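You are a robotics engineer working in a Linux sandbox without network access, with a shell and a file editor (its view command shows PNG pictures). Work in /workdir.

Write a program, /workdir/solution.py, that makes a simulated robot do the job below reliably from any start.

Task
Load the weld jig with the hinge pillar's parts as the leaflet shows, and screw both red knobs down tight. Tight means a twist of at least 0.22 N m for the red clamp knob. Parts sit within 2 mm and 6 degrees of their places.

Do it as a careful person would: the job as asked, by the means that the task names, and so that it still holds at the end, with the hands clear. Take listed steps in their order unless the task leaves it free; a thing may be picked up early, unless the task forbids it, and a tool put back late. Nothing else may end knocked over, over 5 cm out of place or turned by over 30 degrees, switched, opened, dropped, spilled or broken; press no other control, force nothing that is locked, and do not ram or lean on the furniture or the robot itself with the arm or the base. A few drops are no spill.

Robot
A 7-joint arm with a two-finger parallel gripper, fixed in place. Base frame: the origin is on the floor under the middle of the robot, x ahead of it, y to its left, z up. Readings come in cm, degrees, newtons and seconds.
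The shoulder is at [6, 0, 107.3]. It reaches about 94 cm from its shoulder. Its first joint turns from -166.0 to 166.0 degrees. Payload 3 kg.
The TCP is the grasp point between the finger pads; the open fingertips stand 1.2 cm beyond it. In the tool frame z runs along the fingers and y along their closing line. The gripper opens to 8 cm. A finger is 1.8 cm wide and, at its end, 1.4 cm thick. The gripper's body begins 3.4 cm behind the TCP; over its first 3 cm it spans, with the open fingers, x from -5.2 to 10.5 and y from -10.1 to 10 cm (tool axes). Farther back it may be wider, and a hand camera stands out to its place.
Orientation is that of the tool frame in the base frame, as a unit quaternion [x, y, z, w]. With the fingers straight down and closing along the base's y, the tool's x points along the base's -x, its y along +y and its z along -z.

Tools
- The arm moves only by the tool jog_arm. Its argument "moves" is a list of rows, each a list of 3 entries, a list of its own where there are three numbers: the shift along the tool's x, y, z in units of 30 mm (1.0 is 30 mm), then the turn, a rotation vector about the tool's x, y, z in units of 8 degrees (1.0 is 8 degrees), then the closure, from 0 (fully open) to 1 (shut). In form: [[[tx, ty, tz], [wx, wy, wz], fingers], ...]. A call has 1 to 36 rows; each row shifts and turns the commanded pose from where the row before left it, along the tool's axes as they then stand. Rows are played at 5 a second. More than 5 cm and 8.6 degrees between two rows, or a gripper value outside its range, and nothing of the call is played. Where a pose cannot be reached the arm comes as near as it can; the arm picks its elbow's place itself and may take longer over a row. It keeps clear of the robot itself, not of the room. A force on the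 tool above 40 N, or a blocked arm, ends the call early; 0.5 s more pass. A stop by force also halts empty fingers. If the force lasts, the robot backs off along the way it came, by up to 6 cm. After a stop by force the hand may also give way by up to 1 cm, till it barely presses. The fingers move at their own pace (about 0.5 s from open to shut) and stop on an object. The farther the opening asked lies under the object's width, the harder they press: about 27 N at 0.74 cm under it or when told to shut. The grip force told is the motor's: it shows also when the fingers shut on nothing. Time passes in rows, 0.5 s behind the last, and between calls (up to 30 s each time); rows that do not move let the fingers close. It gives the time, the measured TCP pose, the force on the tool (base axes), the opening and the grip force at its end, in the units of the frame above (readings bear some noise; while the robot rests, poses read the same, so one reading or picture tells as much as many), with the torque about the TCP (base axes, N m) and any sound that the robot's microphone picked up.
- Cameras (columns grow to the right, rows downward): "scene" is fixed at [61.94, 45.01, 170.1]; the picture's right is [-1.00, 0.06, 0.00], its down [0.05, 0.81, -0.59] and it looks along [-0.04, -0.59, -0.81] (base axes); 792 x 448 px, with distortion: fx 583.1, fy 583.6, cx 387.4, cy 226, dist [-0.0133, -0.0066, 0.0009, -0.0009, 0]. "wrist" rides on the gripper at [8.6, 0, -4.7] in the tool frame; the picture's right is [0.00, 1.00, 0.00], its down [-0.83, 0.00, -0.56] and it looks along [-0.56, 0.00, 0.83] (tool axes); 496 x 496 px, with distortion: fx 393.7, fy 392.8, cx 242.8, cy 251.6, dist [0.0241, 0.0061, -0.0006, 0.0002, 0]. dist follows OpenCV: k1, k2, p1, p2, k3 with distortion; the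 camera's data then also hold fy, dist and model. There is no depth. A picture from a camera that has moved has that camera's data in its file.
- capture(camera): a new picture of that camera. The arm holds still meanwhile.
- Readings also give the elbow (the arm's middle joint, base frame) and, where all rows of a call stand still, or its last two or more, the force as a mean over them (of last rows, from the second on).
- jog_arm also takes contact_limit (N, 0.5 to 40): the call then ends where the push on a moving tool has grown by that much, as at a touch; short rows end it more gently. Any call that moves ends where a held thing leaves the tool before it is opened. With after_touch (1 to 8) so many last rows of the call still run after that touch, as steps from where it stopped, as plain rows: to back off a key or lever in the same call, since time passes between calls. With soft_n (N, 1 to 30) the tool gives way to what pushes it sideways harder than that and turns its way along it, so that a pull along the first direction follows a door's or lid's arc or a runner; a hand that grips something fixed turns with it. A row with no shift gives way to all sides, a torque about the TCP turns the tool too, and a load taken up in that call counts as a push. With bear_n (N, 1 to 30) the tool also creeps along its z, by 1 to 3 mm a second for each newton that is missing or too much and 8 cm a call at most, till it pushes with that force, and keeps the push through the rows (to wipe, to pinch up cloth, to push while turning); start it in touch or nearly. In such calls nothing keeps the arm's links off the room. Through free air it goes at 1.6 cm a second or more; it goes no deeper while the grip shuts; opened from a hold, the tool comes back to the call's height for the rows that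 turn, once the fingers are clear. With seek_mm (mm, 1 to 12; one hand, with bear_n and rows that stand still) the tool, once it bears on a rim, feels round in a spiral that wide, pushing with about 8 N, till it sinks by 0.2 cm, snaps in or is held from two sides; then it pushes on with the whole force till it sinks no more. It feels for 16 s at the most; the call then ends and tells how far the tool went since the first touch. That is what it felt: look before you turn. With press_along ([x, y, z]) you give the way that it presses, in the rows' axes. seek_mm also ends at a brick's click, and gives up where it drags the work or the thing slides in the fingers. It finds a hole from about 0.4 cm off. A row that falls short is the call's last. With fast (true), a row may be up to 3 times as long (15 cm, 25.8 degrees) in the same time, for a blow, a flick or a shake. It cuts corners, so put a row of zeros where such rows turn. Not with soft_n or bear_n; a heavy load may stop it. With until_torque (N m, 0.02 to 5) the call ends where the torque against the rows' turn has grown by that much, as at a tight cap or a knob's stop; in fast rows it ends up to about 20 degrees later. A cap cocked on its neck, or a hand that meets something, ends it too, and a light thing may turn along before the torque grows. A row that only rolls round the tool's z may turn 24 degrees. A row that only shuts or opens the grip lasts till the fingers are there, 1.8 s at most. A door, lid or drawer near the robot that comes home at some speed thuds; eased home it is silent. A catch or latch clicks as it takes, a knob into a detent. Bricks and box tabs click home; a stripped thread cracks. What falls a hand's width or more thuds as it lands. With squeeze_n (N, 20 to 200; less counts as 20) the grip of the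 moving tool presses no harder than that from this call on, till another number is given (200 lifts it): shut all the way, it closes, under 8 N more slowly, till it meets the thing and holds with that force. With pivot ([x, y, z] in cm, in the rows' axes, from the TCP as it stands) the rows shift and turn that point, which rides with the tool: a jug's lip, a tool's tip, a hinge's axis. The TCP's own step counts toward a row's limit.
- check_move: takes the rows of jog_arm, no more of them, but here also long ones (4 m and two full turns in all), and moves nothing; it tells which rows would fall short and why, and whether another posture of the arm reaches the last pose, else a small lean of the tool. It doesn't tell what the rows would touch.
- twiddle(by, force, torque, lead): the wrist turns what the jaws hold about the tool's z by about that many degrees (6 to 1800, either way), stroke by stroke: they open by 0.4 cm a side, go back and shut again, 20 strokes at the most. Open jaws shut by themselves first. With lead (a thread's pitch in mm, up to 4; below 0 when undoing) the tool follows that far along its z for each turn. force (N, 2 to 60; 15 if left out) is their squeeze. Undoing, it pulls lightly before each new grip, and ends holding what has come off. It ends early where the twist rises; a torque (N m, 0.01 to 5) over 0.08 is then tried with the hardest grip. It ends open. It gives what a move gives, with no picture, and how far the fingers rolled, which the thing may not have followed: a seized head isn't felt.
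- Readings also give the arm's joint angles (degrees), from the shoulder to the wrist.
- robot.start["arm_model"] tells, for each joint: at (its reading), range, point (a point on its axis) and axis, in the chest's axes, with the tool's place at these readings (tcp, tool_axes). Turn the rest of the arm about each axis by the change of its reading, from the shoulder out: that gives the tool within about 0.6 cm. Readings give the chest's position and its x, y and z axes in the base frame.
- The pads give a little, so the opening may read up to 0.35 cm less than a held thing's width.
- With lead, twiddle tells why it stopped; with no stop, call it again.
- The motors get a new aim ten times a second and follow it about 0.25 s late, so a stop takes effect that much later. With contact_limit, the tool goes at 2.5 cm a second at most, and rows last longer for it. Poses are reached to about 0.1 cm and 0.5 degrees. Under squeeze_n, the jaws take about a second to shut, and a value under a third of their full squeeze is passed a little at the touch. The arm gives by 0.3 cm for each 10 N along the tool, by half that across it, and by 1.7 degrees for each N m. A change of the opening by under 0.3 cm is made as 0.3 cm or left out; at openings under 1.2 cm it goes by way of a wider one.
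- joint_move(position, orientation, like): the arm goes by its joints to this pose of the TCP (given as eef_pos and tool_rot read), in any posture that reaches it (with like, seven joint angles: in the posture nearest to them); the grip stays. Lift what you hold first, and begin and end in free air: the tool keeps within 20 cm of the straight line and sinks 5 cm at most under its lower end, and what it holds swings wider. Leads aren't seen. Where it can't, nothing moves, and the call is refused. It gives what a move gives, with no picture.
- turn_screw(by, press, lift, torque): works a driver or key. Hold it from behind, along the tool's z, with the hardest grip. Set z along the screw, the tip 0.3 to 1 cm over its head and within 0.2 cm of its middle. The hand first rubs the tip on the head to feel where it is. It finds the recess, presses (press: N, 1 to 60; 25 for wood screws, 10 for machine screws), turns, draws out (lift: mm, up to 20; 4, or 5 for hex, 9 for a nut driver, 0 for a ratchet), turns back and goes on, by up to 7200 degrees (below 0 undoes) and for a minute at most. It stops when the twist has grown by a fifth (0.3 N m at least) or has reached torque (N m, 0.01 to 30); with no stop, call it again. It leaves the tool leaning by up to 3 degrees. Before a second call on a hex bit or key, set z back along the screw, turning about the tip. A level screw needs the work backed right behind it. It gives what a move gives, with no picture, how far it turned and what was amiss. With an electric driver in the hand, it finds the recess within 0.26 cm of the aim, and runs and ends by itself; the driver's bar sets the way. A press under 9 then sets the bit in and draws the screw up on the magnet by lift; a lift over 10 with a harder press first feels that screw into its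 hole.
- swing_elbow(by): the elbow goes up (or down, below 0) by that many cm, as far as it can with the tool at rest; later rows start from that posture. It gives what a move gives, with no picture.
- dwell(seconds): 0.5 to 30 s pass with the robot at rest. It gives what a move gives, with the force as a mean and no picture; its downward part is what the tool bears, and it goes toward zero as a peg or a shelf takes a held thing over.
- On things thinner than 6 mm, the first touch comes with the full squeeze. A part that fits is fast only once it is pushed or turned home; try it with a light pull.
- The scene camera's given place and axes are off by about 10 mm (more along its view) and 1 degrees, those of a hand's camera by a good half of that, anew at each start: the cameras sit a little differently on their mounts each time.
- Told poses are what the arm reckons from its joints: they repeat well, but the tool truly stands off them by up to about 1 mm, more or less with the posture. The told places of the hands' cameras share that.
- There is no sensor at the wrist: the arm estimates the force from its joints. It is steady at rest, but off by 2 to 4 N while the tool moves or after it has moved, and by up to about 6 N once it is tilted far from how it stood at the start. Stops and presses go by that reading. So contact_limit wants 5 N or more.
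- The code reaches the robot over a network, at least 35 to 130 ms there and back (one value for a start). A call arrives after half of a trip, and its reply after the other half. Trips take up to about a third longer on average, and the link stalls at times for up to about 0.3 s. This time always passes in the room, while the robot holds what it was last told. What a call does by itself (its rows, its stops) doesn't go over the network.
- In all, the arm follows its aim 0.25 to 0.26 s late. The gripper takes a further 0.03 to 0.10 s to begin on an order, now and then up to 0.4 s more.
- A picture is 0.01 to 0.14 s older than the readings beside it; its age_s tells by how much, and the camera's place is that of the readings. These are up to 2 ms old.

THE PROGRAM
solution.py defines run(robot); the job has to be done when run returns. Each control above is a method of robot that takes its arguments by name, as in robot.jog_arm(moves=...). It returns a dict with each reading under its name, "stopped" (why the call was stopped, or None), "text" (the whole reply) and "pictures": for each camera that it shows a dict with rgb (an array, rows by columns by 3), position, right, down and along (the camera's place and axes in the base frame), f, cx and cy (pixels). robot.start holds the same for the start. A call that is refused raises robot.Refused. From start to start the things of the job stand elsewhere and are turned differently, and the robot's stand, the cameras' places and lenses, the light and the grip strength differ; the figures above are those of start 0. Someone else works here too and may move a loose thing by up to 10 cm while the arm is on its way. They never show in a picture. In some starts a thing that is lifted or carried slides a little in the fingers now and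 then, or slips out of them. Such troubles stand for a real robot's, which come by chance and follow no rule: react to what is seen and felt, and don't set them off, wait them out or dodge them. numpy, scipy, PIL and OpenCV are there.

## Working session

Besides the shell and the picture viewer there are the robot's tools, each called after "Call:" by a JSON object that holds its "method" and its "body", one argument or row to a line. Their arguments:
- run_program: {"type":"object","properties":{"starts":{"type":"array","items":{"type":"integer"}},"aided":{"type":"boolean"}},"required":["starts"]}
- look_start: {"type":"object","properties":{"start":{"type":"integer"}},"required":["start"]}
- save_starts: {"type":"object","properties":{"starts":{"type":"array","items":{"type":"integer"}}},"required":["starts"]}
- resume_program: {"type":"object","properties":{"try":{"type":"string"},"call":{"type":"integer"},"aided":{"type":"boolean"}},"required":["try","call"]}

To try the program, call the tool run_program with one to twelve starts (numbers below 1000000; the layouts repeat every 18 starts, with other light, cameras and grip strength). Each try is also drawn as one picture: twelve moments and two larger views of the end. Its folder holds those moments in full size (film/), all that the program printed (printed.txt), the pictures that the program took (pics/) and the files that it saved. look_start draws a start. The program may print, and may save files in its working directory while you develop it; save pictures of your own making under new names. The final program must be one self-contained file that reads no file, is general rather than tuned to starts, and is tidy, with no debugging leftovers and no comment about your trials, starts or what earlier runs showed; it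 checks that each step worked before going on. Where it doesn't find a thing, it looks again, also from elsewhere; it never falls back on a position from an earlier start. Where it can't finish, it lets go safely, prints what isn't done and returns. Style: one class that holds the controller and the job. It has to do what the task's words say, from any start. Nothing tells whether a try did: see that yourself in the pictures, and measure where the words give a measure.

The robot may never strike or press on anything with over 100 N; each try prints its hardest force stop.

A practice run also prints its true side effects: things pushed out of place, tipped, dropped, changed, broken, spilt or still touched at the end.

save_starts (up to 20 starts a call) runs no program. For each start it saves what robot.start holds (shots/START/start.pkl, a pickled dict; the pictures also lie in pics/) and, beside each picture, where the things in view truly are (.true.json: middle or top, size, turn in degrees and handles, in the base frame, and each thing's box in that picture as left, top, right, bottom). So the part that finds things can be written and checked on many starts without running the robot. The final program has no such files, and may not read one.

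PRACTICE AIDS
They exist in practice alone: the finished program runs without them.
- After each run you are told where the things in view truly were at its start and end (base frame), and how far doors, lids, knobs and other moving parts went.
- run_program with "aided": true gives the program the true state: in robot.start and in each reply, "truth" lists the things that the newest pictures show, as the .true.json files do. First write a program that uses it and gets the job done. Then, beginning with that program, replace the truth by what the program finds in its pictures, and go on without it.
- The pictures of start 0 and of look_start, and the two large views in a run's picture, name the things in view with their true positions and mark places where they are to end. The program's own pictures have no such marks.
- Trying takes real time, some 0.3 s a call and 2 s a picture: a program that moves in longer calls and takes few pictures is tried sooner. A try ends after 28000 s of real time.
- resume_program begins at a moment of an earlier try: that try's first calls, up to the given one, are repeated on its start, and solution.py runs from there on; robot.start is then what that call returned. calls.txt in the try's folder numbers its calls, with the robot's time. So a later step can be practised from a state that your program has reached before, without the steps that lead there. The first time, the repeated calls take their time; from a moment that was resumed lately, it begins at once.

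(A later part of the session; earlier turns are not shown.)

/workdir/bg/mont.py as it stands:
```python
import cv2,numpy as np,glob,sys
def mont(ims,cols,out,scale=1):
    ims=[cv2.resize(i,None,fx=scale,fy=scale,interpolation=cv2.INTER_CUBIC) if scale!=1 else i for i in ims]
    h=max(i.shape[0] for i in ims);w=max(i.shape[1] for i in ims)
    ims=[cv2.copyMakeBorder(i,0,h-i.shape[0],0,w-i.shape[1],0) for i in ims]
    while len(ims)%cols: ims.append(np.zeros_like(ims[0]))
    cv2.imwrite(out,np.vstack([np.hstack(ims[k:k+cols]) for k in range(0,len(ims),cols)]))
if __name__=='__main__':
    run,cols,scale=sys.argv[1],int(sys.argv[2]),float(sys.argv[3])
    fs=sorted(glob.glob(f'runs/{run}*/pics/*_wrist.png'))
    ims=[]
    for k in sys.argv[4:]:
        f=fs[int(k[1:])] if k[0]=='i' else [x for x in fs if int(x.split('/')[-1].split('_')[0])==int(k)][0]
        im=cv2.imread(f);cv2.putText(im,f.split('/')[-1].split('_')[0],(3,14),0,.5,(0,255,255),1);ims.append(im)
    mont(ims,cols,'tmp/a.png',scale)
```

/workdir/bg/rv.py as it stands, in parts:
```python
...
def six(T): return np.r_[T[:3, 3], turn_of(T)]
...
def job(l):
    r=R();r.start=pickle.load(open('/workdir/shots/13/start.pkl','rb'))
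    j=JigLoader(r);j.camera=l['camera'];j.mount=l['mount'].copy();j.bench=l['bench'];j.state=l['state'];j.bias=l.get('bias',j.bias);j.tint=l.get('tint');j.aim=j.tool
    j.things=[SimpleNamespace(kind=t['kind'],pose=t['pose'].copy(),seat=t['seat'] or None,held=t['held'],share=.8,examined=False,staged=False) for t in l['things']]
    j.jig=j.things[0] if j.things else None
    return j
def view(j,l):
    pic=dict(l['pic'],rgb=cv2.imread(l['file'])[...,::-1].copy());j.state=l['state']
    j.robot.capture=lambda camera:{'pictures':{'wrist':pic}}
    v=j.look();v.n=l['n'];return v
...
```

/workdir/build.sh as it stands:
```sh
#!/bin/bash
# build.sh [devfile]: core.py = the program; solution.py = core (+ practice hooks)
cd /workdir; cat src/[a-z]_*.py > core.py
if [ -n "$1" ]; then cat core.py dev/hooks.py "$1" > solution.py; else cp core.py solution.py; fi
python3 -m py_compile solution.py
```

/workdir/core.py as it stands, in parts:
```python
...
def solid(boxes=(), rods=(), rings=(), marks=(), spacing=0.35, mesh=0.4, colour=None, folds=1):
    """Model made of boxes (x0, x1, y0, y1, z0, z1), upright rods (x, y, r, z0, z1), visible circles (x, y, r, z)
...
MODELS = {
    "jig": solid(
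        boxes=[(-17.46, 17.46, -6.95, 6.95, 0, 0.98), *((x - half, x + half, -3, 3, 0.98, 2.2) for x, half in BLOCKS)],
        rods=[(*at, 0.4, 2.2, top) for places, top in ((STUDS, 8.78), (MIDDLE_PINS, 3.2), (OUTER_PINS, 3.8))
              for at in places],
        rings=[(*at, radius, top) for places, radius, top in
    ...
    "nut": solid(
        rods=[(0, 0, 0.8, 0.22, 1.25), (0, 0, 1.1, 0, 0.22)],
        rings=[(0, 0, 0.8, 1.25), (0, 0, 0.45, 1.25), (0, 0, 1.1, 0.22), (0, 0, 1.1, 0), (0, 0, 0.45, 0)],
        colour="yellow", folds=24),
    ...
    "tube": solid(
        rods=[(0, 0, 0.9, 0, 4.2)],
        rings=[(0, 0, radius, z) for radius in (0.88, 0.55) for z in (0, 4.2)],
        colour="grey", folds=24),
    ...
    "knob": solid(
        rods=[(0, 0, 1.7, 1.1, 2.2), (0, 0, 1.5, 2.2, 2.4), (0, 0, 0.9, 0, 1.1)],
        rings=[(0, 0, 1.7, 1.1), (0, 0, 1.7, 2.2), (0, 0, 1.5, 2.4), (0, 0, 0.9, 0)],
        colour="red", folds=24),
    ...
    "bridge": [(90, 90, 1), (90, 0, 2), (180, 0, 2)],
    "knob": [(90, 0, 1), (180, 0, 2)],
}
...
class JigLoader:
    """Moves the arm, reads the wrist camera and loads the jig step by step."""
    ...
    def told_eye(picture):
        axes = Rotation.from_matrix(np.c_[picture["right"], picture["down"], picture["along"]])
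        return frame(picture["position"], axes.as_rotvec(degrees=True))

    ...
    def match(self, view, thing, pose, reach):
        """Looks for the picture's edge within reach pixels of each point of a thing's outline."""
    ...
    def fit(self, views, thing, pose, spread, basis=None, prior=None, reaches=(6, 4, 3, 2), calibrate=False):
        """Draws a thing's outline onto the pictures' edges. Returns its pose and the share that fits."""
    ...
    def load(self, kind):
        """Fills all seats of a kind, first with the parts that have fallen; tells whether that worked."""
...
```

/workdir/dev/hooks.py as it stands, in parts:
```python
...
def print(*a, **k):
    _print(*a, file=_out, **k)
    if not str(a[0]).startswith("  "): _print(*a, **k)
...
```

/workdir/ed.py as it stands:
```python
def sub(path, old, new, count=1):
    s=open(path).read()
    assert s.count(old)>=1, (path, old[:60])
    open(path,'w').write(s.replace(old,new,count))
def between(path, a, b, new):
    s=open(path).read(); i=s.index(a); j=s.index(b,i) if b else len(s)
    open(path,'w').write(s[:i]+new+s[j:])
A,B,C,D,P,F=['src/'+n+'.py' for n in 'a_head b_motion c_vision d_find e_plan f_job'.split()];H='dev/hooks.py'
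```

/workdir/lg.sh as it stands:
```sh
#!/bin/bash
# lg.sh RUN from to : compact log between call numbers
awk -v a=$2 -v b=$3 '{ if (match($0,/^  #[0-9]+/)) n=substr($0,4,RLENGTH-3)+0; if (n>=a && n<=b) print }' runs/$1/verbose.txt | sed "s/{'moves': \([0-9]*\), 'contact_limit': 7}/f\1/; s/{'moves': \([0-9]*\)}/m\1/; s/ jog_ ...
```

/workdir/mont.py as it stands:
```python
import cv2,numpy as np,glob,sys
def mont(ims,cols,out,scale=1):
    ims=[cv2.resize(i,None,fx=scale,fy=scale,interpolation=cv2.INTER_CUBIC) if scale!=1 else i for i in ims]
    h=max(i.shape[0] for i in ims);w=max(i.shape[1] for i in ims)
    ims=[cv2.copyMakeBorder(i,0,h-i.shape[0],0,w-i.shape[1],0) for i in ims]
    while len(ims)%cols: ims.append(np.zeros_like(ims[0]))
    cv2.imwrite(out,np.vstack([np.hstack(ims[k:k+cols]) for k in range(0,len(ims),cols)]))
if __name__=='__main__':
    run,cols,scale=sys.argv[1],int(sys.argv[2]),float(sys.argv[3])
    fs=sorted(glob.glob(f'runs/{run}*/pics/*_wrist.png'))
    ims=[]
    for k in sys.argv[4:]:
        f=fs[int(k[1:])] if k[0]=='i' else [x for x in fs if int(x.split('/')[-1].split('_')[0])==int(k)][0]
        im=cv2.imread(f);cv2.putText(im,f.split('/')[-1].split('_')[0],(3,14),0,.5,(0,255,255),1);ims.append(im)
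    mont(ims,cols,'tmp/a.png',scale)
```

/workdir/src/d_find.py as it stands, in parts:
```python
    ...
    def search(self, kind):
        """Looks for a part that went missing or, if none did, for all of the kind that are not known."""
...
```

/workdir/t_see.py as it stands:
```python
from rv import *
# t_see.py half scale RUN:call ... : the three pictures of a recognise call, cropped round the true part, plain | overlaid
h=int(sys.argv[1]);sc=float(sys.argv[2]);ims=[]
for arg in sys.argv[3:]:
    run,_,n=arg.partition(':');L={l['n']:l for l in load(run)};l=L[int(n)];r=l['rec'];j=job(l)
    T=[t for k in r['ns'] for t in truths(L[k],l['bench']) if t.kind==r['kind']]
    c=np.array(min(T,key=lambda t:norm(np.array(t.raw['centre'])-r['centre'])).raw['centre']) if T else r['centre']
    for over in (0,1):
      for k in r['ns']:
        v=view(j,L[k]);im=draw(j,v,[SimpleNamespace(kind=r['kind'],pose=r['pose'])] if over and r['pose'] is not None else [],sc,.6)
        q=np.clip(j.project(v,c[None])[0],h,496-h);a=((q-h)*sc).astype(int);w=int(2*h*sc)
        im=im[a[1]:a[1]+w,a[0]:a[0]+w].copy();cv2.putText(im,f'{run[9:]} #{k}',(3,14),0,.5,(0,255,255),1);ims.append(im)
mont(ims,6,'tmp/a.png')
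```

```bash
cd /workdir && cat > t3.py <<'E'
from rv import *
import core
runs=['018_start19','018_start20','018_start22','018_start24','018_start29','018_start30','017_start11','017_start2','017_start6','015_start7','015_start10']
data=[]
for r in runs:
    for l in load(r):
        if l.get('fits') and l['fits'][0]['kind']=='knob' and l['tag'][0] in('measure_hold','pick','inspect'):
            f=l['fits'][0]
            if f['pose'][2,2]<0.99: continue
            if l['tag'][0]=='measure_hold' and 'pick' not in l['tag']: continue
            j=job(l);v=view(j,l)
            th=min([t for t in j.things if t.kind=='knob'],key=lambda t:norm(t.pose[:3,3]-f['pose'][:3,3]))
            data.append((r,l['tag'][0],j,v,th,f))
print(len(data))
def model(R,z1,z2,rt,rh,h=2.4):
    return solid(rods=[(0,0,R,z1,z2),(0,0,rt,z2,h),(0,0,rh,0,z1)],rings=[(0,0,R,z1),(0,0,R,z2),(0,0,rt,h),(0,0,rh,0)],colour='red',folds=24)
def ev(p,verbose=False):
    MODELS['knob']=model(*p);out={}
    for r,tag,j,v,th,f in data:
        if tag=='measure_hold':
            pose,s=j.fit([v],th,f['pose'],(0.3,0.1,0.3,2,4,2),v.tool,f['prior']);b=v.tool
        elif tag=='pick':
            pose,s=j.fit([v],th,f['pose'],(0.5,0.5,0,0,0,4),None,f['prior']);b=v.tool
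        else:
            pose,s=j.fit([v],th,f['pose'],(0.2,0.2,0.2,2,2,3),None,f['prior']);b=v.tool
        d=inv(b)@pose@inv(f['prior'])@b;d[:3,3]=(pose-f['prior'])[:3,3]@b[:3,:3]
        out.setdefault(tag,[]).append(np.r_[s,six(d)[[0,1,2,4]]])
        if verbose and tag=='measure_hold':print(r,out[tag][-1])
    return {k:np.mean(x,0).round(3) for k,x in out.items()}
if __name__=='__main__':
    p=np.array([1.7,1.1,2.2,1.5,0.9,2.4]);print(p,ev(p))
    for i,dl in [(0,-.02),(0,.02),(1,.03),(1,-.03),(2,.03),(2,-.03),(3,.02),(3,-.02),(4,.02),(4,-.02)]:
        q=p.copy();q[i]+=dl;print(q,ev(q))
E
python t3.py
```

```text
49
[1.7 1.1 2.2 1.5 0.9 2.4] {'pick': array([ 0.753, -0.011,  0.019, -0.   , -0.   ]), 'inspect': array([ 0.725, -0.101, -0.001,  0.072, -0.14 ])}
[1.68 1.1  2.2  1.5  0.9  2.4 ] {'pick': array([ 0.748, -0.001,  0.018, -0.   , -0.   ]), 'inspect': array([ 0.706, -0.026,  0.002,  0.007, -0.017])}
[1.72 1.1  2.2  1.5  0.9  2.4 ] {'pick': array([ 0.682, -0.027,  0.018, -0.   , -0.   ]), 'inspect': array([ 0.715, -0.174, -0.003,  0.14 , -0.187])}
[1.7  1.13 2.2  1.5  0.9  2.4 ] {'pick': array([ 0.762, -0.007,  0.019, -0.   , -0.   ]), 'inspect': array([ 0.737, -0.08 , -0.   ,  0.057, -0.005])}
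[1.7  1.07 2.2  1.5  0.9  2.4 ] {'pick': array([ 0.741, -0.013,  0.019, -0.   , -0.   ]), 'inspect': array([ 0.706, -0.107, -0.002,  0.076, -0.185])}
[1.7  1.1  2.23 1.5  0.9  2.4 ] {'pick': array([ 0.715, -0.004,  0.019, -0.   , -0.   ]), 'inspect': array([ 0.694, -0.104, -0.002,  0.081, -0.333])}
[1.7  1.1  2.17 1.5  0.9  2.4 ] {'pick': array([ 0.778, -0.02 ,  0.018,  0.   , -0.   ]), 'inspect': array([ 0.728, -0.08 ,  0.001,  0.057,  0.309])}
[1.7  1.1  2.2  1.52 0.9  2.4 ] {'pick': array([ 0.748, -0.01 ,  0.017, -0.   , -0.   ]), 'inspect': array([ 0.71 , -0.101,  0.002,  0.095,  0.216])}
[1.7  1.1  2.2  1.48 0.9  2.4 ] {'pick': array([ 0.724, -0.009,  0.021, -0.   , -0.   ]), 'inspect': array([ 0.707, -0.097, -0.004,  0.052, -0.374])}
[1.7  1.1  2.2  1.5  0.92 2.4 ] {'pick': array([ 0.753, -0.011,  0.019, -0.   , -0.   ]), 'inspect': array([ 0.725, -0.102, -0.001,  0.073, -0.151])}
[1.7  1.1  2.2  1.5  0.88 2.4 ] {'pick': array([ 0.754, -0.011,  0.019, -0.   , -0.   ]), 'inspect': array([ 0.725, -0.101, -0.001,  0.072, -0.136])}
```

```bash
cd /workdir && python - <<'E'
s=open('t3.py').read()
s=s.replace("    for l in load(r):\n","    LL=load(r)\n    for l,lp in zip(LL[1:],LL):\n").replace("'pick' not in l['tag']","lp['tag'][0]!='pick'")
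s=s[:s.index("if __name__")]+'''if __name__=='__main__':
    p=np.array([1.7,1.1,2.2,1.5,0.9,2.4]);e=ev(p,True);print(p,e)
    sc=lambda e:sum(x[0] for x in e.values());best=sc(e)
    for step in (.02,.02,.01):
      for i in range(5):
        for dl in (-step,step):
            q=p.copy();q[i]+=dl;e=ev(q)
            if sc(e)>best: best,p=sc(e),q;print(q,e);break
    ev(p,True)
'''
open('t3.py','w').write(s)
E
python t3.py
```

```text
71
018_start19 [ 0.626 -0.158 -0.004  0.068 -0.83 ]
018_start19 [ 0.596 -0.124  0.009  0.054 -0.449]
018_start19 [ 0.695 -0.143 -0.005  0.049 -0.657]
018_start20 [ 0.704 -0.189  0.035  0.021 -0.492]
018_start20 [ 0.675 -0.214  0.034  0.021 -0.63 ]
018_start20 [ 0.715 -0.156  0.02   0.002 -0.361]
018_start22 [ 0.761 -0.059  0.015 -0.018 -1.131]
018_start22 [ 0.78  -0.119 -0.004  0.118 -1.09 ]
018_start22 [ 0.754 -0.118  0.013  0.004 -0.89 ]
018_start24 [ 0.745 -0.168 -0.001  0.028 -0.622]
018_start24 [ 0.744 -0.1   -0.009  0.078 -0.469]
018_start29 [ 0.789 -0.064  0.004 -0.043 -0.85 ]
018_start29 [ 0.744 -0.095  0.001 -0.052 -0.753]
018_start30 [ 0.793 -0.145 -0.019  0.    -1.119]
018_start30 [ 0.762 -0.091 -0.011  0.024 -0.927]
017_start11 [ 0.777 -0.076 -0.007  0.001 -0.627]
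017_start11 [ 0.732 -0.134  0.004  0.023 -0.671]
017_start11 [ 0.773 -0.038 -0.004  0.015 -0.695]
017_start2 [ 0.769 -0.074  0.041  0.006 -0.531]
017_start2 [ 0.787 -0.149  0.041  0.034 -0.285]
017_start6 [ 0.755 -0.114  0.012 -0.018 -0.891]
017_start6 [ 0.759 -0.159  0.016  0.022 -0.652]
[1.7 1.1 2.2 1.5 0.9 2.4] {'pick': array([ 0.753, -0.011,  0.019, -0.   , -0.   ]), 'measure_hold': array([ 0.738, -0.122,  0.008,  0.02 , -0.71 ]), 'inspect': array([ 0.725, -0.101, -0.001,  0.072, -0.14 ])}
[1.7  1.12 2.2  1.5  0.9  2.4 ] {'pick': array([ 0.76 , -0.008,  0.019, -0.   , -0.   ]), 'measure_hold': array([ 0.736, -0.085,  0.008, -0.007, -0.863]), 'inspect': array([ 0.733, -0.088, -0.001,  0.063, -0.06 ])}
[1.7  1.12 2.18 1.5  0.9  2.4 ] {'pick': array([ 0.776, -0.014,  0.019, -0.   , -0.   ]), 'measure_hold': array([ 0.72 , -0.079,  0.006, -0.007, -0.654]), 'inspect': array([ 0.735, -0.073,  0.001,  0.053,  0.256])}
[1.7  1.12 2.18 1.5  0.88 2.4 ] {'pick': array([ 0.776, -0.014,  0.019, -0.   , -0.   ]), 'measure_hold': array([ 0.752, -0.07 ,  0.006,  0.005, -0.263]), 'inspect': array([ 0.735, -0.072,  0.001,  0.052,  0.262])}
[1.7  1.12 2.18 1.5  0.86 2.4 ] {'pick': array([ 0.777, -0.014,  0.019, -0.   , -0.   ]), 'measure_hold': array([ 0.77 , -0.05 ,  0.007,  0.011,  0.142]), 'inspect': array([ 0.735, -0.072,  0.001,  0.052,  0.263])}
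[1.7  1.12 2.19 1.5  0.86 2.4 ] {'pick': array([ 0.77 , -0.011,  0.019, -0.   , -0.   ]), 'measure_hold': array([ 0.78 , -0.053,  0.007,  0.012,  0.046]), 'inspect': array([ 0.735, -0.08 , -0.   ,  0.057,  0.107])}
018_start19 [ 0.656 -0.067 -0.008  0.038 -0.23 ]
018_start19 [ 0.645 -0.041 -0.001  0.016 -0.114]
018_start19 [ 0.735 -0.058 -0.013  0.022 -0.027]
018_start20 [ 0.735 -0.101  0.033 -0.007  0.093]
018_start20 [ 0.705 -0.13   0.032 -0.003 -0.002]
018_start20 [ 0.752 -0.071  0.022 -0.025  0.24 ]
018_start22 [ 0.795 -0.002  0.016 -0.013 -0.229]
018_start22 [ 0.789 -0.09   0.003  0.148 -0.096]
018_start22 [ 0.793 -0.058  0.014  0.004 -0.065]
018_start24 [ 0.801 -0.104  0.     0.032  0.283]
018_start24 [ 0.819 -0.034  0.008  0.076  0.327]
018_start29 [ 0.816 -0.044  0.01  -0.003  0.317]
018_start29 [ 0.756 -0.08   0.004 -0.007  0.45 ]
018_start30 [ 0.804 -0.085 -0.019  0.003 -0.243]
018_start30 [ 0.79  -0.025 -0.015  0.02  -0.141]
017_start11 [ 0.819 -0.002 -0.004 -0.014  0.071]
017_start11 [ 0.766 -0.062  0.002  0.012  0.087]
017_start11 [ 0.826  0.039 -0.003 -0.001  0.02 ]
017_start2 [ 0.857  0.012  0.033 -0.014  0.122]
017_start2 [ 0.887 -0.059  0.033  0.013  0.381]
017_start6 [ 0.798 -0.031  0.    -0.042 -0.234]
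017_start6 [ 0.809 -0.08   0.008  0.     0.008]
```

```bash
cd /workdir && cat > t4.py <<'E'
import sys
from rv import *
import glob,os
out={}
for d in sorted(glob.glob('runs/01[5-8]_*')):
    r=os.path.basename(d)
    try: LL=pickle.load(open(d+'/log.pkl','rb'))
    except Exception as e: continue
    for l,lp in zip(LL[1:],LL):
        if not l.get('fits'): continue
        f=l['fits'][0];tag=l['tag'][0]
        if f['pose'][2,2]<0.99 or f['share']<0.4: continue
        if tag=='measure_hold' and lp['tag'][0]=='pick' or tag=='inspect':
            b=JigLoader.told_eye(l['pic'])@inv(l['camera'])
            dd=inv(b)@f['pose']@inv(f['prior'])@b;dd[:3,3]=(f['pose']-f['prior'])[:3,3]@b[:3,:3]
            out.setdefault((f['kind'],tag),[]).append(np.r_[f['share'],six(dd)[[0,1,2,4]]])
for k,x in sorted(out.items()):
    x=np.array(x);print(k,len(x),np.median(x,0).round(2),(1.48*np.median(abs(x-np.median(x,0)),0)).round(2))
E
python t4.py; python - <<'E'
import sys; sys.argv=['x']
from t3 import *
for p in ([1.69,1.12,2.18,1.5,.85,2.4],[1.69,1.13,2.19,1.5,.85,2.4],[1.685,1.12,2.18,1.49,.85,2.4]): print(p,ev(np.array(p)))
E
```

```text
('bridge', 'inspect') 17 [ 0.89 -0.04  0.01  0.01 -0.25] [0.01 0.04 0.04 0.02 0.07]
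('bridge', 'measure_hold') 24 [ 0.87 -0.04  0.   -0.02 -0.3 ] [0.05 0.03 0.02 0.01 0.41]
('bulkhead', 'inspect') 25 [ 0.79 -0.   -0.01  0.02 -0.14] [0.06 0.06 0.03 0.05 0.4 ]
('bulkhead', 'measure_hold') 37 [ 0.79 -0.04  0.    0.04  0.07] [0.08 0.04 0.04 0.07 0.45]
('channel', 'inspect') 23 [ 0.88  0.02 -0.02 -0.04 -0.06] [0.03 0.03 0.03 0.01 0.04]
('channel', 'measure_hold') 19 [ 0.65 -0.02  0.01 -0.04 -0.  ] [0.05 0.02 0.03 0.02 0.12]
('closing plate', 'inspect') 9 [ 0.79 -0.02 -0.01 -0.05 -0.11] [0.02 0.06 0.03 0.03 0.06]
('closing plate', 'measure_hold') 15 [ 0.63 -0.01  0.01 -0.04 -0.37] [0.06 0.04 0.02 0.02 0.28]
('hinge plate', 'inspect') 39 [ 0.81  0.01 -0.    0.   -0.32] [0.04 0.03 0.03 0.02 0.25]
('hinge plate', 'measure_hold') 42 [ 0.7  -0.04  0.01  0.01  0.05] [0.04 0.04 0.02 0.03 0.22]
('knob', 'inspect') 21 [ 0.73 -0.09 -0.    0.06 -0.18] [0.03 0.03 0.02 0.02 0.09]
('knob', 'measure_hold') 22 [ 0.75 -0.12  0.    0.02 -0.66] [0.03 0.05 0.01 0.03 0.24]
('nut', 'inspect') 57 [ 0.81 -0.08  0.    0.1   0.04] [0.02 0.03 0.03 0.02 0.24]
('nut', 'measure_hold') 60 [ 0.72 -0.1   0.    0.   -1.18] [0.05 0.06 0.02 0.03 0.39]
('saddle', 'inspect') 10 [ 0.76  0.01 -0.02 -0.05  0.29] [0.05 0.04 0.04 0.05 0.16]
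('saddle', 'measure_hold') 12 [ 0.67  0.03 -0.01 -0.05  0.22] [0.04 0.02 0.01 0.02 0.61]
('tube', 'inspect') 24 [ 0.76 -0.04 -0.01 -0.03 -1.24] [0.03 0.04 0.02 0.03 0.15]
('tube', 'measure_hold') 31 [ 0.61 -0.04  0.01  0.    0.12] [0.13 0.04 0.02 0.04 0.4 ]
71
[1.69, 1.12, 2.18, 1.5, 0.85, 2.4] {'pick': array([ 0.775, -0.008,  0.018, -0.   , -0.   ]), 'measure_hold': array([ 0.776, -0.022,  0.006, -0.001,  0.189]), 'inspect': array([ 0.732, -0.033,  0.003,  0.018,  0.344])}
[1.69, 1.13, 2.19, 1.5, 0.85, 2.4] {'pick': array([ 0.772, -0.004,  0.018, -0.   , -0.   ]), 'measure_hold': array([ 0.773, -0.009,  0.007, -0.012, -0.005]), 'inspect': array([ 0.735, -0.032,  0.002,  0.018,  0.249])}
[1.685, 1.12, 2.18, 1.49, 0.85, 2.4] {'pick': array([ 0.757, -0.004,  0.019, -0.   , -0.   ]), 'measure_hold': array([ 0.767, -0.009,  0.007, -0.015, -0.034]), 'inspect': array([ 0.733, -0.014,  0.001, -0.01 ,  0.198])}
```

```bash
cd /workdir && cat > t5.py <<'E'
from rv import *
kind=sys.argv[1]
runs=['018_start19','018_start20','018_start22','018_start24','018_start29','018_start30','017_start11','017_start2']
data=[]
for r in runs:
    LL=load(r);cnt={}
    for l,lp in zip(LL[1:],LL):
        if l.get('fits') and l['fits'][0]['kind']==kind and l['tag'][0] in('measure_hold','pick','inspect'):
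            f=l['fits'][0];tag=l['tag'][0]
            if f['share']<0.45 or tag=='measure_hold' and lp['tag'][0]!='pick': continue
            key=(tag,f['pose'][2,2]>0.99);cnt[key]=cnt.get(key,0)+1
            if cnt[key]>2: continue
            j=job(l);v=view(j,l)
            th=min([t for t in j.things if t.kind==kind],key=lambda t:norm(t.pose[:3,3]-f['pose'][:3,3]))
            data.append((r,tag,j,v,th,f))
print(len(data))
def nut(R,h,F,t,b): return solid(rods=[(0,0,R,t,h),(0,0,F,0,t)],rings=[(0,0,R,h),(0,0,b,h),(0,0,F,t),(0,0,F,0),(0,0,b,0)],colour='yellow',folds=24)
def tube(R,r,b): return solid(rods=[(0,0,R,0,4.2)],rings=[(0,0,x,z) for x in (r,b) for z in (0,4.2)],colour='grey',folds=24)
def ev(p):
    MODELS[kind]={'nut':nut,'tube':tube}[kind](*p);out={}
    for r,tag,j,v,th,f in data:
        pose,s=j.fit([v],th,f['pose'],{'measure_hold':(0.3,0.1,0.3,2,4,2),'pick':(0.5,0.5,0,0,0,4),'inspect':(0.2,0.2,0.2,2,2,3)}[tag],v.tool if tag=='measure_hold' else None,f['prior']);b=v.tool
        d=inv(b)@pose@inv(f['prior'])@b;d[:3,3]=(pose-f['prior'])[:3,3]@b[:3,:3]
        out.setdefault(tag[:4]+('' if f['pose'][2,2]>0.99 else '*'),[]).append(np.r_[s,six(d)[[0,2,4]]])
    return {k:np.mean(x,0).round(2) for k,x in sorted(out.items())},np.mean([y[0] for x in out.values() for y in x])
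p=np.array({'nut':[.8,1.25,1.1,.22,.45],'tube':[.9,.88,.55]}[kind]);e,best=ev(p);print(p,e,best)
for step in (.02,.02,.01,.01):
  for i in range(len(p)):
    for dl in (-step,step):
        q=p.copy();q[i]+=dl;e,s=ev(q)
        if s>best: best,p=s,q;print(q,*[f'{k}{x}' for k,x in e.items()],round(s,3));break
E
python t5.py nut & python t5.py tube > tmp/tube.txt; wait; cat tmp/tube.txt
```

```text
56
[0.8  1.25 1.1  0.22 0.45] {'insp': array([ 0.8 , -0.07,  0.09,  0.07]), 'meas': array([ 0.69, -0.08, -0.02, -0.01]), 'meas*': array([ 0.65, -0.11,  0.01,  0.03]), 'pick': array([ 0.74, -0.05, -0.  , -0.  ]), 'pick*': array([ 0.61,  0.04,  0.  , -0.09])} 0.7262924935318551
[0.8  1.27 1.1  0.22 0.45] insp[ 0.81 -0.07  0.1  -0.06] meas[ 0.7  -0.13  0.03 -0.1 ] meas*[ 0.64 -0.14  0.03  0.11] pick[ 0.73 -0.05 -0.   -0.  ] pick*[ 0.6   0.04  0.   -0.09] 0.728
[0.8  1.27 1.1  0.2  0.45] insp[ 0.81 -0.09  0.11 -0.34] meas[ 0.71 -0.15  0.03 -0.49] meas*[ 0.64 -0.14  0.03 -0.01] pick[ 0.73 -0.05 -0.   -0.  ] pick*[ 0.61  0.04  0.   -0.1 ] 0.732
[0.8  1.27 1.1  0.2  0.43] insp[ 0.8  -0.08  0.09 -0.59] meas[ 0.75 -0.14  0.03 -0.73] meas*[ 0.65 -0.14  0.03 -0.05] pick[ 0.73 -0.05 -0.   -0.  ] pick*[ 0.6   0.04  0.   -0.1 ] 0.74
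[0.8  1.25 1.1  0.2  0.43] insp[ 0.8  -0.08  0.08 -0.42] meas[ 0.75 -0.08 -0.02 -0.43] meas*[ 0.65 -0.11  0.02 -0.17] pick[ 0.73 -0.05 -0.   -0.  ] pick*[ 0.61  0.04  0.   -0.1 ] 0.741
[0.8  1.25 1.1  0.18 0.43] insp[ 0.8  -0.09  0.08 -0.68] meas[ 0.79 -0.09 -0.02 -0.73] meas*[ 0.66 -0.11  0.02 -0.27] pick[ 0.73 -0.06 -0.   -0.  ] pick*[ 0.62  0.04  0.   -0.11] 0.753
[0.8  1.24 1.1  0.18 0.43] insp[ 0.8  -0.09  0.07 -0.58] meas[ 0.78 -0.09 -0.03 -0.83] meas*[ 0.66 -0.1   0.01 -0.33] pick[ 0.74 -0.06 -0.   -0.  ] pick*[ 0.62  0.04  0.   -0.11] 0.754
[0.8  1.24 1.1  0.17 0.43] insp[ 0.8  -0.09  0.08 -0.72] meas[ 0.79 -0.07 -0.04 -0.56] meas*[ 0.66 -0.1   0.01 -0.34] pick[ 0.73 -0.06 -0.   -0.  ] pick*[ 0.62  0.04  0.   -0.1 ] 0.754
[0.8  1.23 1.1  0.17 0.43] insp[ 0.8  -0.09  0.07 -0.59] meas[ 0.79 -0.05 -0.06 -0.64] meas*[ 0.66 -0.08  0.01 -0.41] pick[ 0.74 -0.07 -0.   -0.  ] pick*[ 0.62  0.04  0.   -0.1 ] 0.754
50
[0.9  0.88 0.55] {'insp': array([ 0.74, -0.04, -0.05, -1.21]), 'meas': array([ 0.62, -0.05, -0.01, -0.09]), 'meas*': array([ 0.77, -0.09, -0.16, -0.8 ]), 'pick': array([ 0.63, -0.  , -0.  ,  0.  ]), 'pick*': array([ 0.64, -0.02,  0.  ,  0.  ])} 0.6650662337614465
[0.88 0.88 0.55] insp[ 0.74  0.05 -0.13 -0.95] meas[ 0.62  0.04 -0.09 -0.32] meas*[ 0.79 -0.08 -0.19 -1.07] pick[ 0.63 -0.   -0.   -0.  ] pick*[ 0.63 -0.03  0.    0.  ] 0.668
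[0.89 0.88 0.55] insp[ 0.74  0.02 -0.09 -0.85] meas[ 0.63  0.   -0.05 -0.06] meas*[ 0.78 -0.09 -0.18 -1.04] pick[ 0.64 -0.01 -0.    0.  ] pick*[ 0.64 -0.02  0.    0.  ] 0.672
[0.89 0.89 0.55] insp[ 0.75 -0.01 -0.05 -0.83] meas[ 0.63 -0.01 -0.07 -0.48] meas*[ 0.78 -0.12 -0.19 -1.46] pick[ 0.64  0.   -0.    0.  ] pick*[ 0.63 -0.02  0.    0.  ] 0.674
```

```bash
cd /workdir && python - <<'E'
from ed import *
sub(A,'''        rods=[(0, 0, 0.8, 0.22, 1.25), (0, 0, 1.1, 0, 0.22)],
        rings=[(0, 0, 0.8, 1.25), (0, 0, 0.45, 1.25), (0, 0, 1.1, 0.22), (0, 0, 1.1, 0), (0, 0, 0.45, 0)],''','''        rods=[(0, 0, 0.79, 0.18, 1.25), (0, 0, 1.09, 0, 0.18)],
        rings=[(0, 0, 0.79, 1.25), (0, 0, 0.43, 1.25), (0, 0, 1.09, 0.18), (0, 0, 1.09, 0), (0, 0, 0.43, 0)],''')
sub(A,'''        rods=[(0, 0, 0.9, 0, 4.2)],
        rings=[(0, 0, radius, z) for radius in (0.88, 0.55) for z in (0, 4.2)],''','''        rods=[(0, 0, 0.89, 0, 4.2)],
        rings=[(0, 0, radius, z) for radius in (0.885, 0.55) for z in (0, 4.2)],''')
sub(A,'''        rods=[(0, 0, 1.7, 1.1, 2.2), (0, 0, 1.5, 2.2, 2.4), (0, 0, 0.9, 0, 1.1)],
        rings=[(0, 0, 1.7, 1.1), (0, 0, 1.7, 2.2), (0, 0, 1.5, 2.4), (0, 0, 0.9, 0)],''','''        rods=[(0, 0, 1.69, 1.13, 2.19), (0, 0, 1.5, 2.19, 2.4), (0, 0, 0.85, 0, 1.13)],
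        rings=[(0, 0, 1.69, 1.13), (0, 0, 1.69, 2.19), (0, 0, 1.5, 2.4), (0, 0, 0.85, 0)],''')
sub(A,'"knob": [(90, 0, 1), (180, 0, 2)],','"knob": [(53, 0, 1), (90, 0, 1), (180, 0, 2)],')
E
./build.sh dev/drops.py; python t_see.py 60 3 018_start19:426 018_start19:260 018_start20:151 018_start20:410
```

```text
(no output)
```

View /workdir/tmp/a.png

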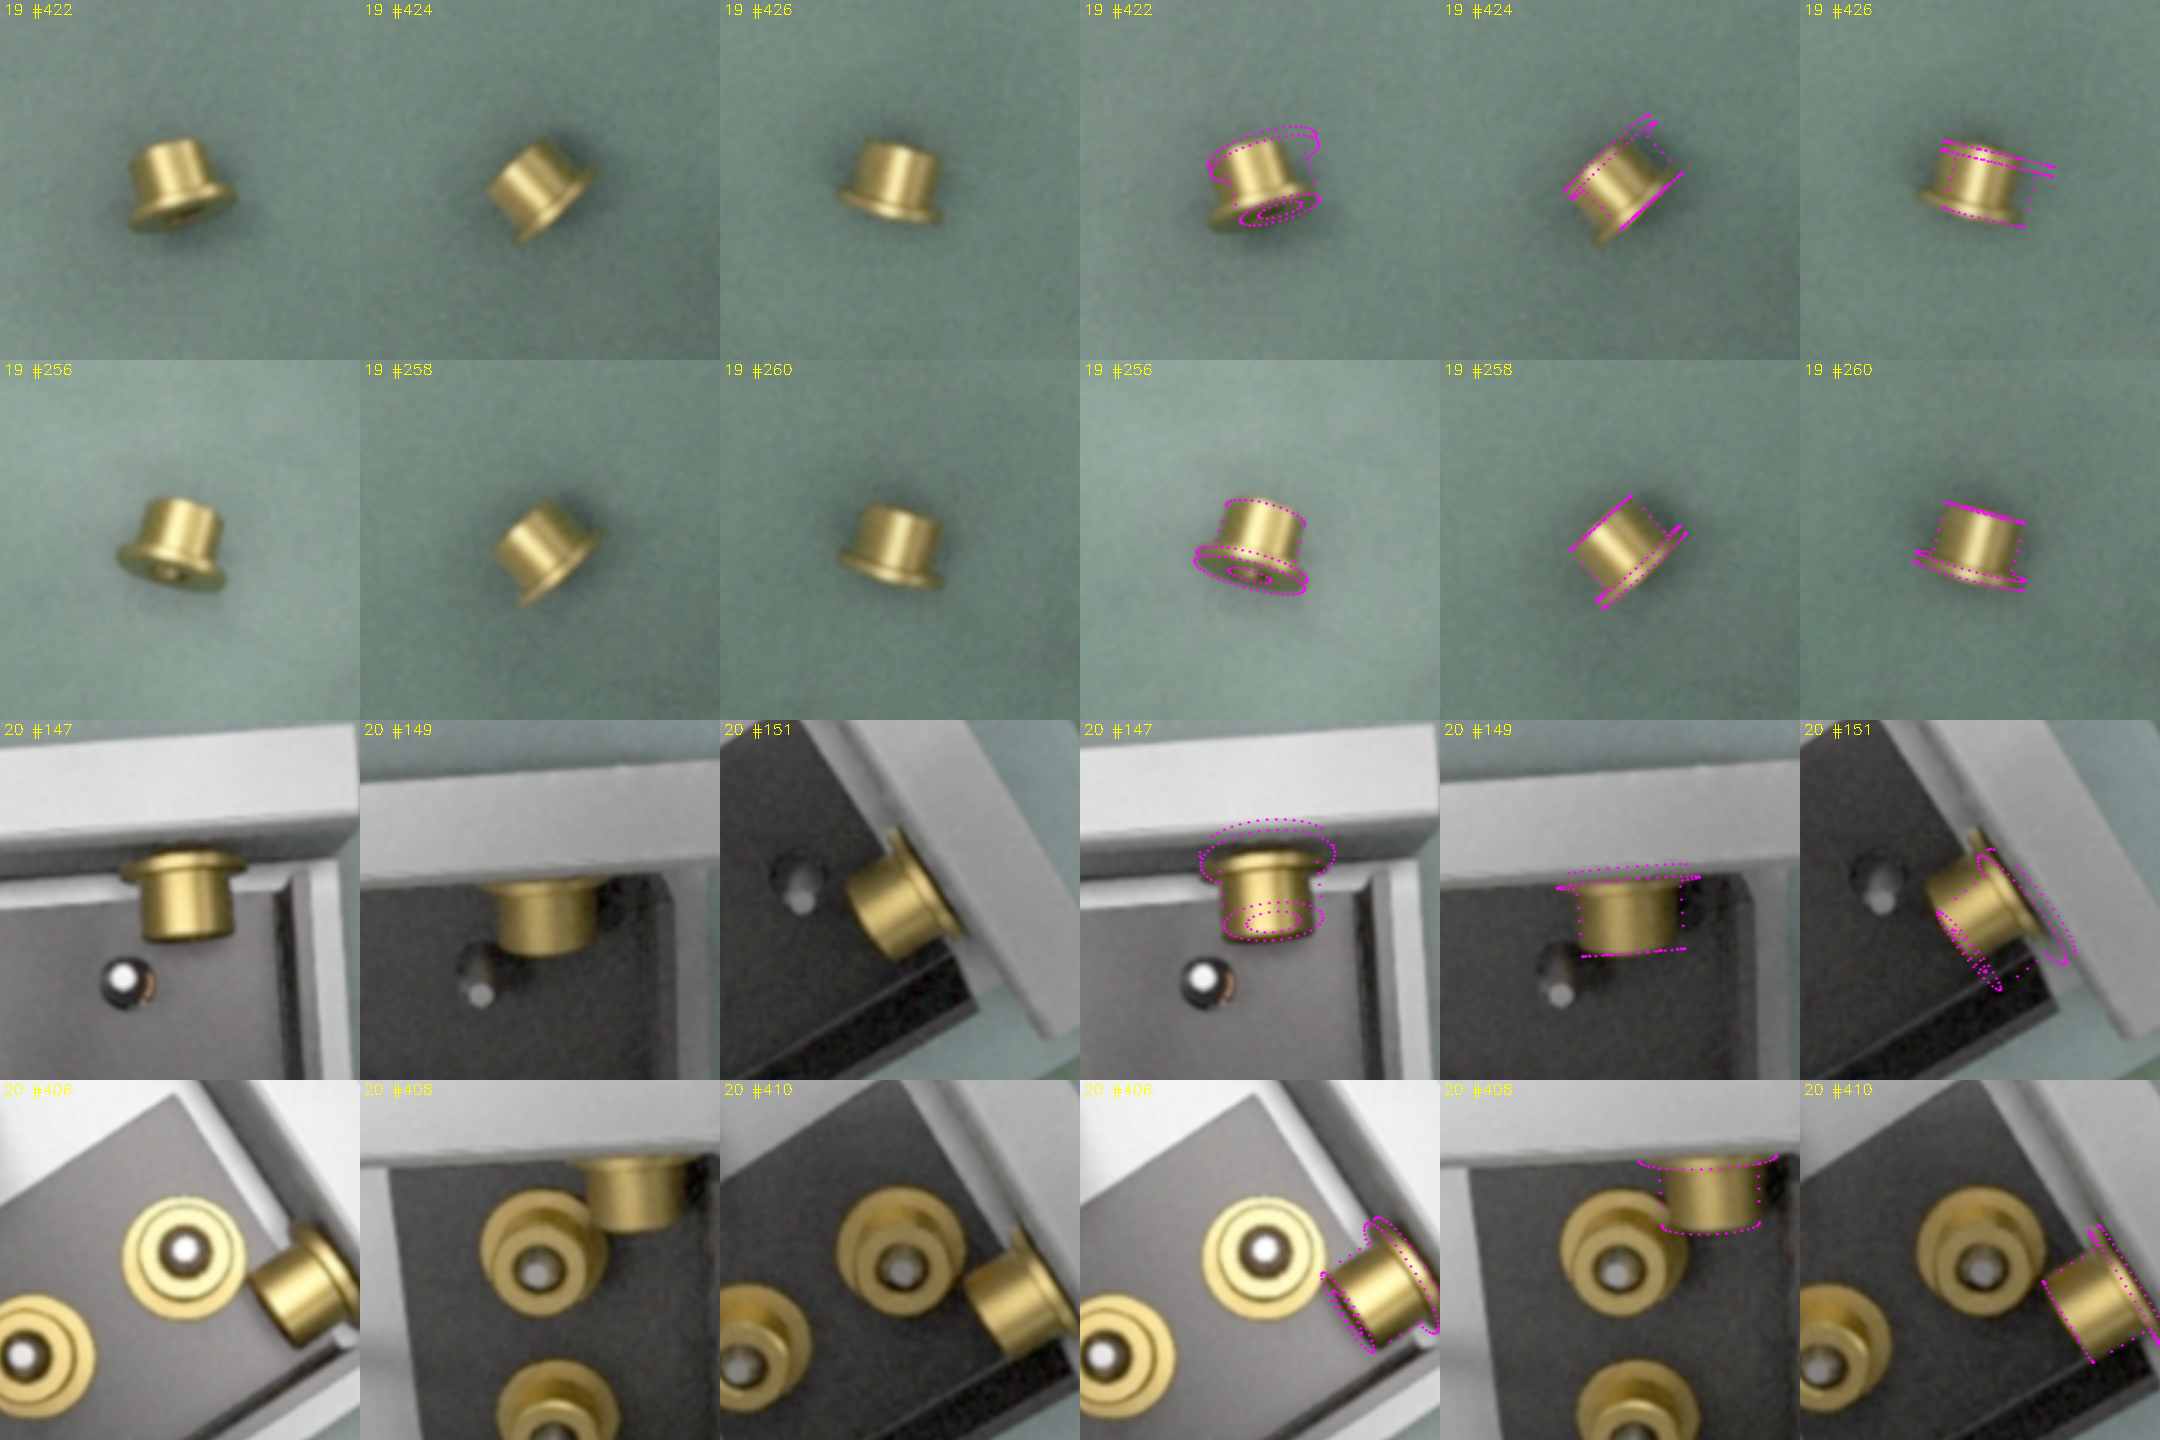

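```bash
cd /workdir && cat t_rec.py; time python t_rec.py all 018_start19:426,260,266,203,394 018_start20:151,410,244,259,265,291
```

```text
from rv import *
import time
# t_rec.py pos|neg|all RUN[:call,call] ... : re-runs recognise on logged pictures
def cases(run):
    L={l['n']:l for l in load(run)};seen=[]
    for n,l in L.items():
        if 'rec' not in l: continue
        r=l['rec'];known=[carry(t['pose'],MODELS[t['kind']].middle[None])[0] for t in l['things'] if t['kind']==r['kind']]
        T=[t for k in r['ns'] for t in truths(L[k],l['bench']) if t.kind==r['kind'] and all(norm(np.array(t.raw['centre'])-c)>1 for c in known) and np.abs(np.array(t.raw['centre'])-r['centre'])[:2].max()<7.5]
        key=(r['kind'],r['centre'],bool(T))
        if any(k[0]==key[0] and k[2]==key[2] and norm(k[1]-key[1])<(2 if T else 6) for k in seen): continue
        seen.append(key);yield L,n,l,r,(T[0] if T else None)
if __name__=='__main__':
  ims=[]
  for arg in sys.argv[2:]:
    run,_,ns=arg.partition(':')
    for L,n,l,r,T in cases(run):
        if ns and str(n) not in ns.split(','): continue
        if sys.argv[1]==('neg' if T else 'pos'): continue
        j=job(l);V=[view(j,L[k]) for k in r['ns']];t=time.time()
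        p,s=j.recognise(V,r['kind'],r['centre']);m=MODELS[r['kind']]
        if p is None: print(run,n,r['kind'],'none');continue
        c=carry(p,m.middle[None])[0];th=SimpleNamespace(kind=r['kind'],pose=p)
        print(run[4:],n,r['kind'],f"ev {s:.2f} sh {j.fit(V,th,p,[.01]*6,reaches=())[1]:.2f} J {carry(inv(j.jig.pose),c[None])[0].round(1)} tilt {angle_between(UP,p[:3,2]):.0f}",f"| err {norm(c-T.raw['centre']):.2f} tilt {T.raw['tilt']}" if T else '| neg',f'{time.time()-t:.0f}s',flush=True)
        q=np.clip(j.project(V[0],(np.array(T.raw['centre']) if T else c)[None])[0],110,386).astype(int)
        ims.append(draw(j,V[0],[th],1.4,.6)[int((q[1]-110)*1.4):,int((q[0]-110)*1.4):][:308,:308].copy());cv2.putText(ims[-1],f'{run[9:]} #{n} {s:.2f}',(3,14),0,.5,(0,255,255),1)
  mont(ims,6,f'tmp/{sys.argv[1]}.png')
start19 203 nut ev 0.49 sh 0.79 J [12.3 -0.5  3.4] tilt 179 | err 0.08 tilt 180 5s
start19 260 nut ev 0.16 sh 0.44 J [-30.2  -1.7   0.9] tilt 106 | err 0.12 tilt 106 2s
start19 394 nut ev 0.54 sh 0.77 J [-12.3 -10.4   0.6] tilt 180 | err 0.16 tilt 180 6s
start19 426 nut ev 0.15 sh 0.45 J [-30.2  -5.7   0.9] tilt 106 | err 0.14 tilt 106 2s
start20 151 nut ev -0.06 sh 0.28 J [-12.   -3.1   3.4] tilt 72 | err 0.41 tilt 90 6s
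start20 265 nut ev 0.12 sh 0.45 J [-9.2 -0.6  3.7] tilt 106 | err 0.12 tilt 106 6s
start20 291 nut ev 0.17 sh 0.46 J [-29.9  -6.    0.9] tilt 106 | err 0.11 tilt 106 2s
real	0m31.913s
user	0m32.048s
sys	0m0.128s
```

```bash
cd /workdir && python - <<'E'
import glob,re
for f in sorted(glob.glob('runs/*/verbose.txt')):
    L=open(f).read().split('\n');t0=None;p0=None;kind=None
    for i,l in enumerate(L):
        m=re.match(r"  #(\d+) jog_arm (\{.*?\}) t([\d.]+) p\[(.*?)\]",l)
        if 'locate' in l: kind=l.split('locate ')[1].split(' share')[0]
        if m:
            p=[float(x) for x in m.group(4).split(',')]
            if "'contact_limit': 16" in l: t0,p0=prev
            if 'left the tool' in l and t0: print(f.split('/')[1],m.group(1),kind,'after %.1fs'%(float(m.group(3))-t0),'moved',[round(a-b,1) for a,b in zip(p,p0)],m.group(2),re.search(r'row \d+',l).group(0))
            prev=(float(m.group(3)),p)
E
grep -l "left the tool" runs/*/printed.txt runs/*/calls.txt 2>/dev/null | wc -l; ls runs | wc -l
```

```text
016_start4 54 hinge plate after 1.6s moved [0.0, -0.0, 3.0] {'moves': 6, 'contact_limit': 16} row 6
017_start1 489 bulkhead after 5.6s moved [13.1, -15.9, 3.2] {'moves': 33} row 15
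017_start1 586 bulkhead after 27.1s moved [21.4, -4.8, 5.8] {'moves': 6} row 5
017_start4 502 closing plate after 1.5s moved [-0.0, 0.0, 2.6] {'moves': 6, 'contact_limit': 16} row 6
018_start20 549 tube after 1.5s moved [-0.0, -0.0, 2.8] {'moves': 6, 'contact_limit': 16} row 6
018_start20 797 bridge after 4.4s moved [8.3, -4.6, 3.5] {'moves': 21} row 8
018_start24 261 tube after 1.7s moved [0.0, 0.0, 3.1] {'moves': 6, 'contact_limit': 16} row 6
018_start24 325 tube after 1.8s moved [-0.1, -0.0, 3.0] {'moves': 6, 'contact_limit': 16} row 6
018_start29 174 nut after 3.6s moved [-2.5, 2.9, 2.8] {'moves': 22} row 5
018_start29 440 tube after 2.7s moved [0.0, -0.0, 3.1] {'moves': 3} row 1
3
38
```

```bash
cd /workdir && python rv.py 018_start29 3 1.3 601 603 610; grep "plan bridge" runs/018_start29/verbose.txt | cut -c1-150; ./lg.sh 018_start29 609 613 | cut -c1-150; grep -n "locate leaflet" runs/018_start29/verbose.txt | cut -c1-200
```

```text
  plan bridge r 71.7 cost 1.02 w 2.2 tcp [0.  1.5 2.8] pick [262.   0.  -0.] put [180.   0.   0.] tilt 0->0 [0.1s]
  plan bridge r 68.6 cost 0.72 w 2.2 tcp [-0.  -1.   2.8] pick [155.  -0.  -0.] put [168.   0.   0.] tilt 0->0 [0.2s]
  plan bridge r 70.7 cost 14.74 w 2.6 tcp [1.   4.25 1.3 ] pick [236. -20. -10.] put [236.  48.  48.] tilt 90->90 [1.3s]
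  plan bridge r 70.7 cost 14.95 w 2.6 tcp [1.   4.25 1.3 ] pick [236. -20. -10.] put [236.  48.  48.] tilt 90->90 [1.5s]
  plan bridge r 70.7 cost 14.96 w 2.6 tcp [1.  4.4 1.3] pick [236. -20. -10.] put [236.  48.  48.] tilt 90->90 [1.5s]
  plan bridge r 70.7 cost 14.84 w 2.6 tcp [1.   4.25 1.3 ] pick [236. -20. -10.] put [236.  48.  48.] tilt 90->90 [1.5s]
  plan bridge r 70.7 cost 14.99 w 2.6 tcp [0.5 4.4 1.3] pick [236. -20. -10.] put [235.  48.  48.] tilt 90->90 [1.7s]
  plan bridge r 70.7 cost 15.40 w 2.6 tcp [1.  4.7 1.3] pick [236. -20. -10.] put [236.  48.  48.] tilt 90->90 [1.8s]
  plan bridge r 71.1 cost 3.55 w 2.2 tcp [0.  0.5 2.5] pick [324.  32. -32.] put [222.  21.  21.] tilt 90->15 [4.4s]
  plan bridge r 67.8 cost 1.09 w 2.2 tcp [0.  0.5 2.8] pick [222.   0.  -0.] put [168.   0.   0.] tilt 0->0 [0.1s]
 #609 m11 [42.34, 63.04, 83.75] F[2.1, 0.4, -2.0] gap 3.84 0.0 
 travel True #609 
 #610 look ['pick', 'g']
 bridge 0.86 moved [ 0.04 -0.03 -0. -0. 0. 0.04] J [ -6.62 14.28 1.1 54.64 -77.45 54.64] te [0.07 0.02 0.03] yaw -22.3 tilt 90
 #611 m3 [43.09, 61.58, 80.12] F[0.9, 1.3, -2.2] gap 3.84 0.1 
 #612 f8 [43.07, 61.56, 78.52] F[1.1, 0.6, -0.6] gap 3.84 0.1 ROW 6: touch
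 felt False [ 0.67 0.02 -1.52 0.03 0.1 0.23]
 #613 m7 [43.06, 61.58, 83.54] F[0.1, -1.9, -0.7] gap 3.84 0.0 
 forget bridge #613 at [46. 58.2 75.1]
 pick bridge False #613
 stage bridge #613
11:  locate leaflet share 0.93 moved [ 2.16 -1.46  0.31 -1.17 -0.    1.94] jig-frame [  2.16  20.54   1.21 -31.16  -0.51   1.9 ]  [0.7s]
```

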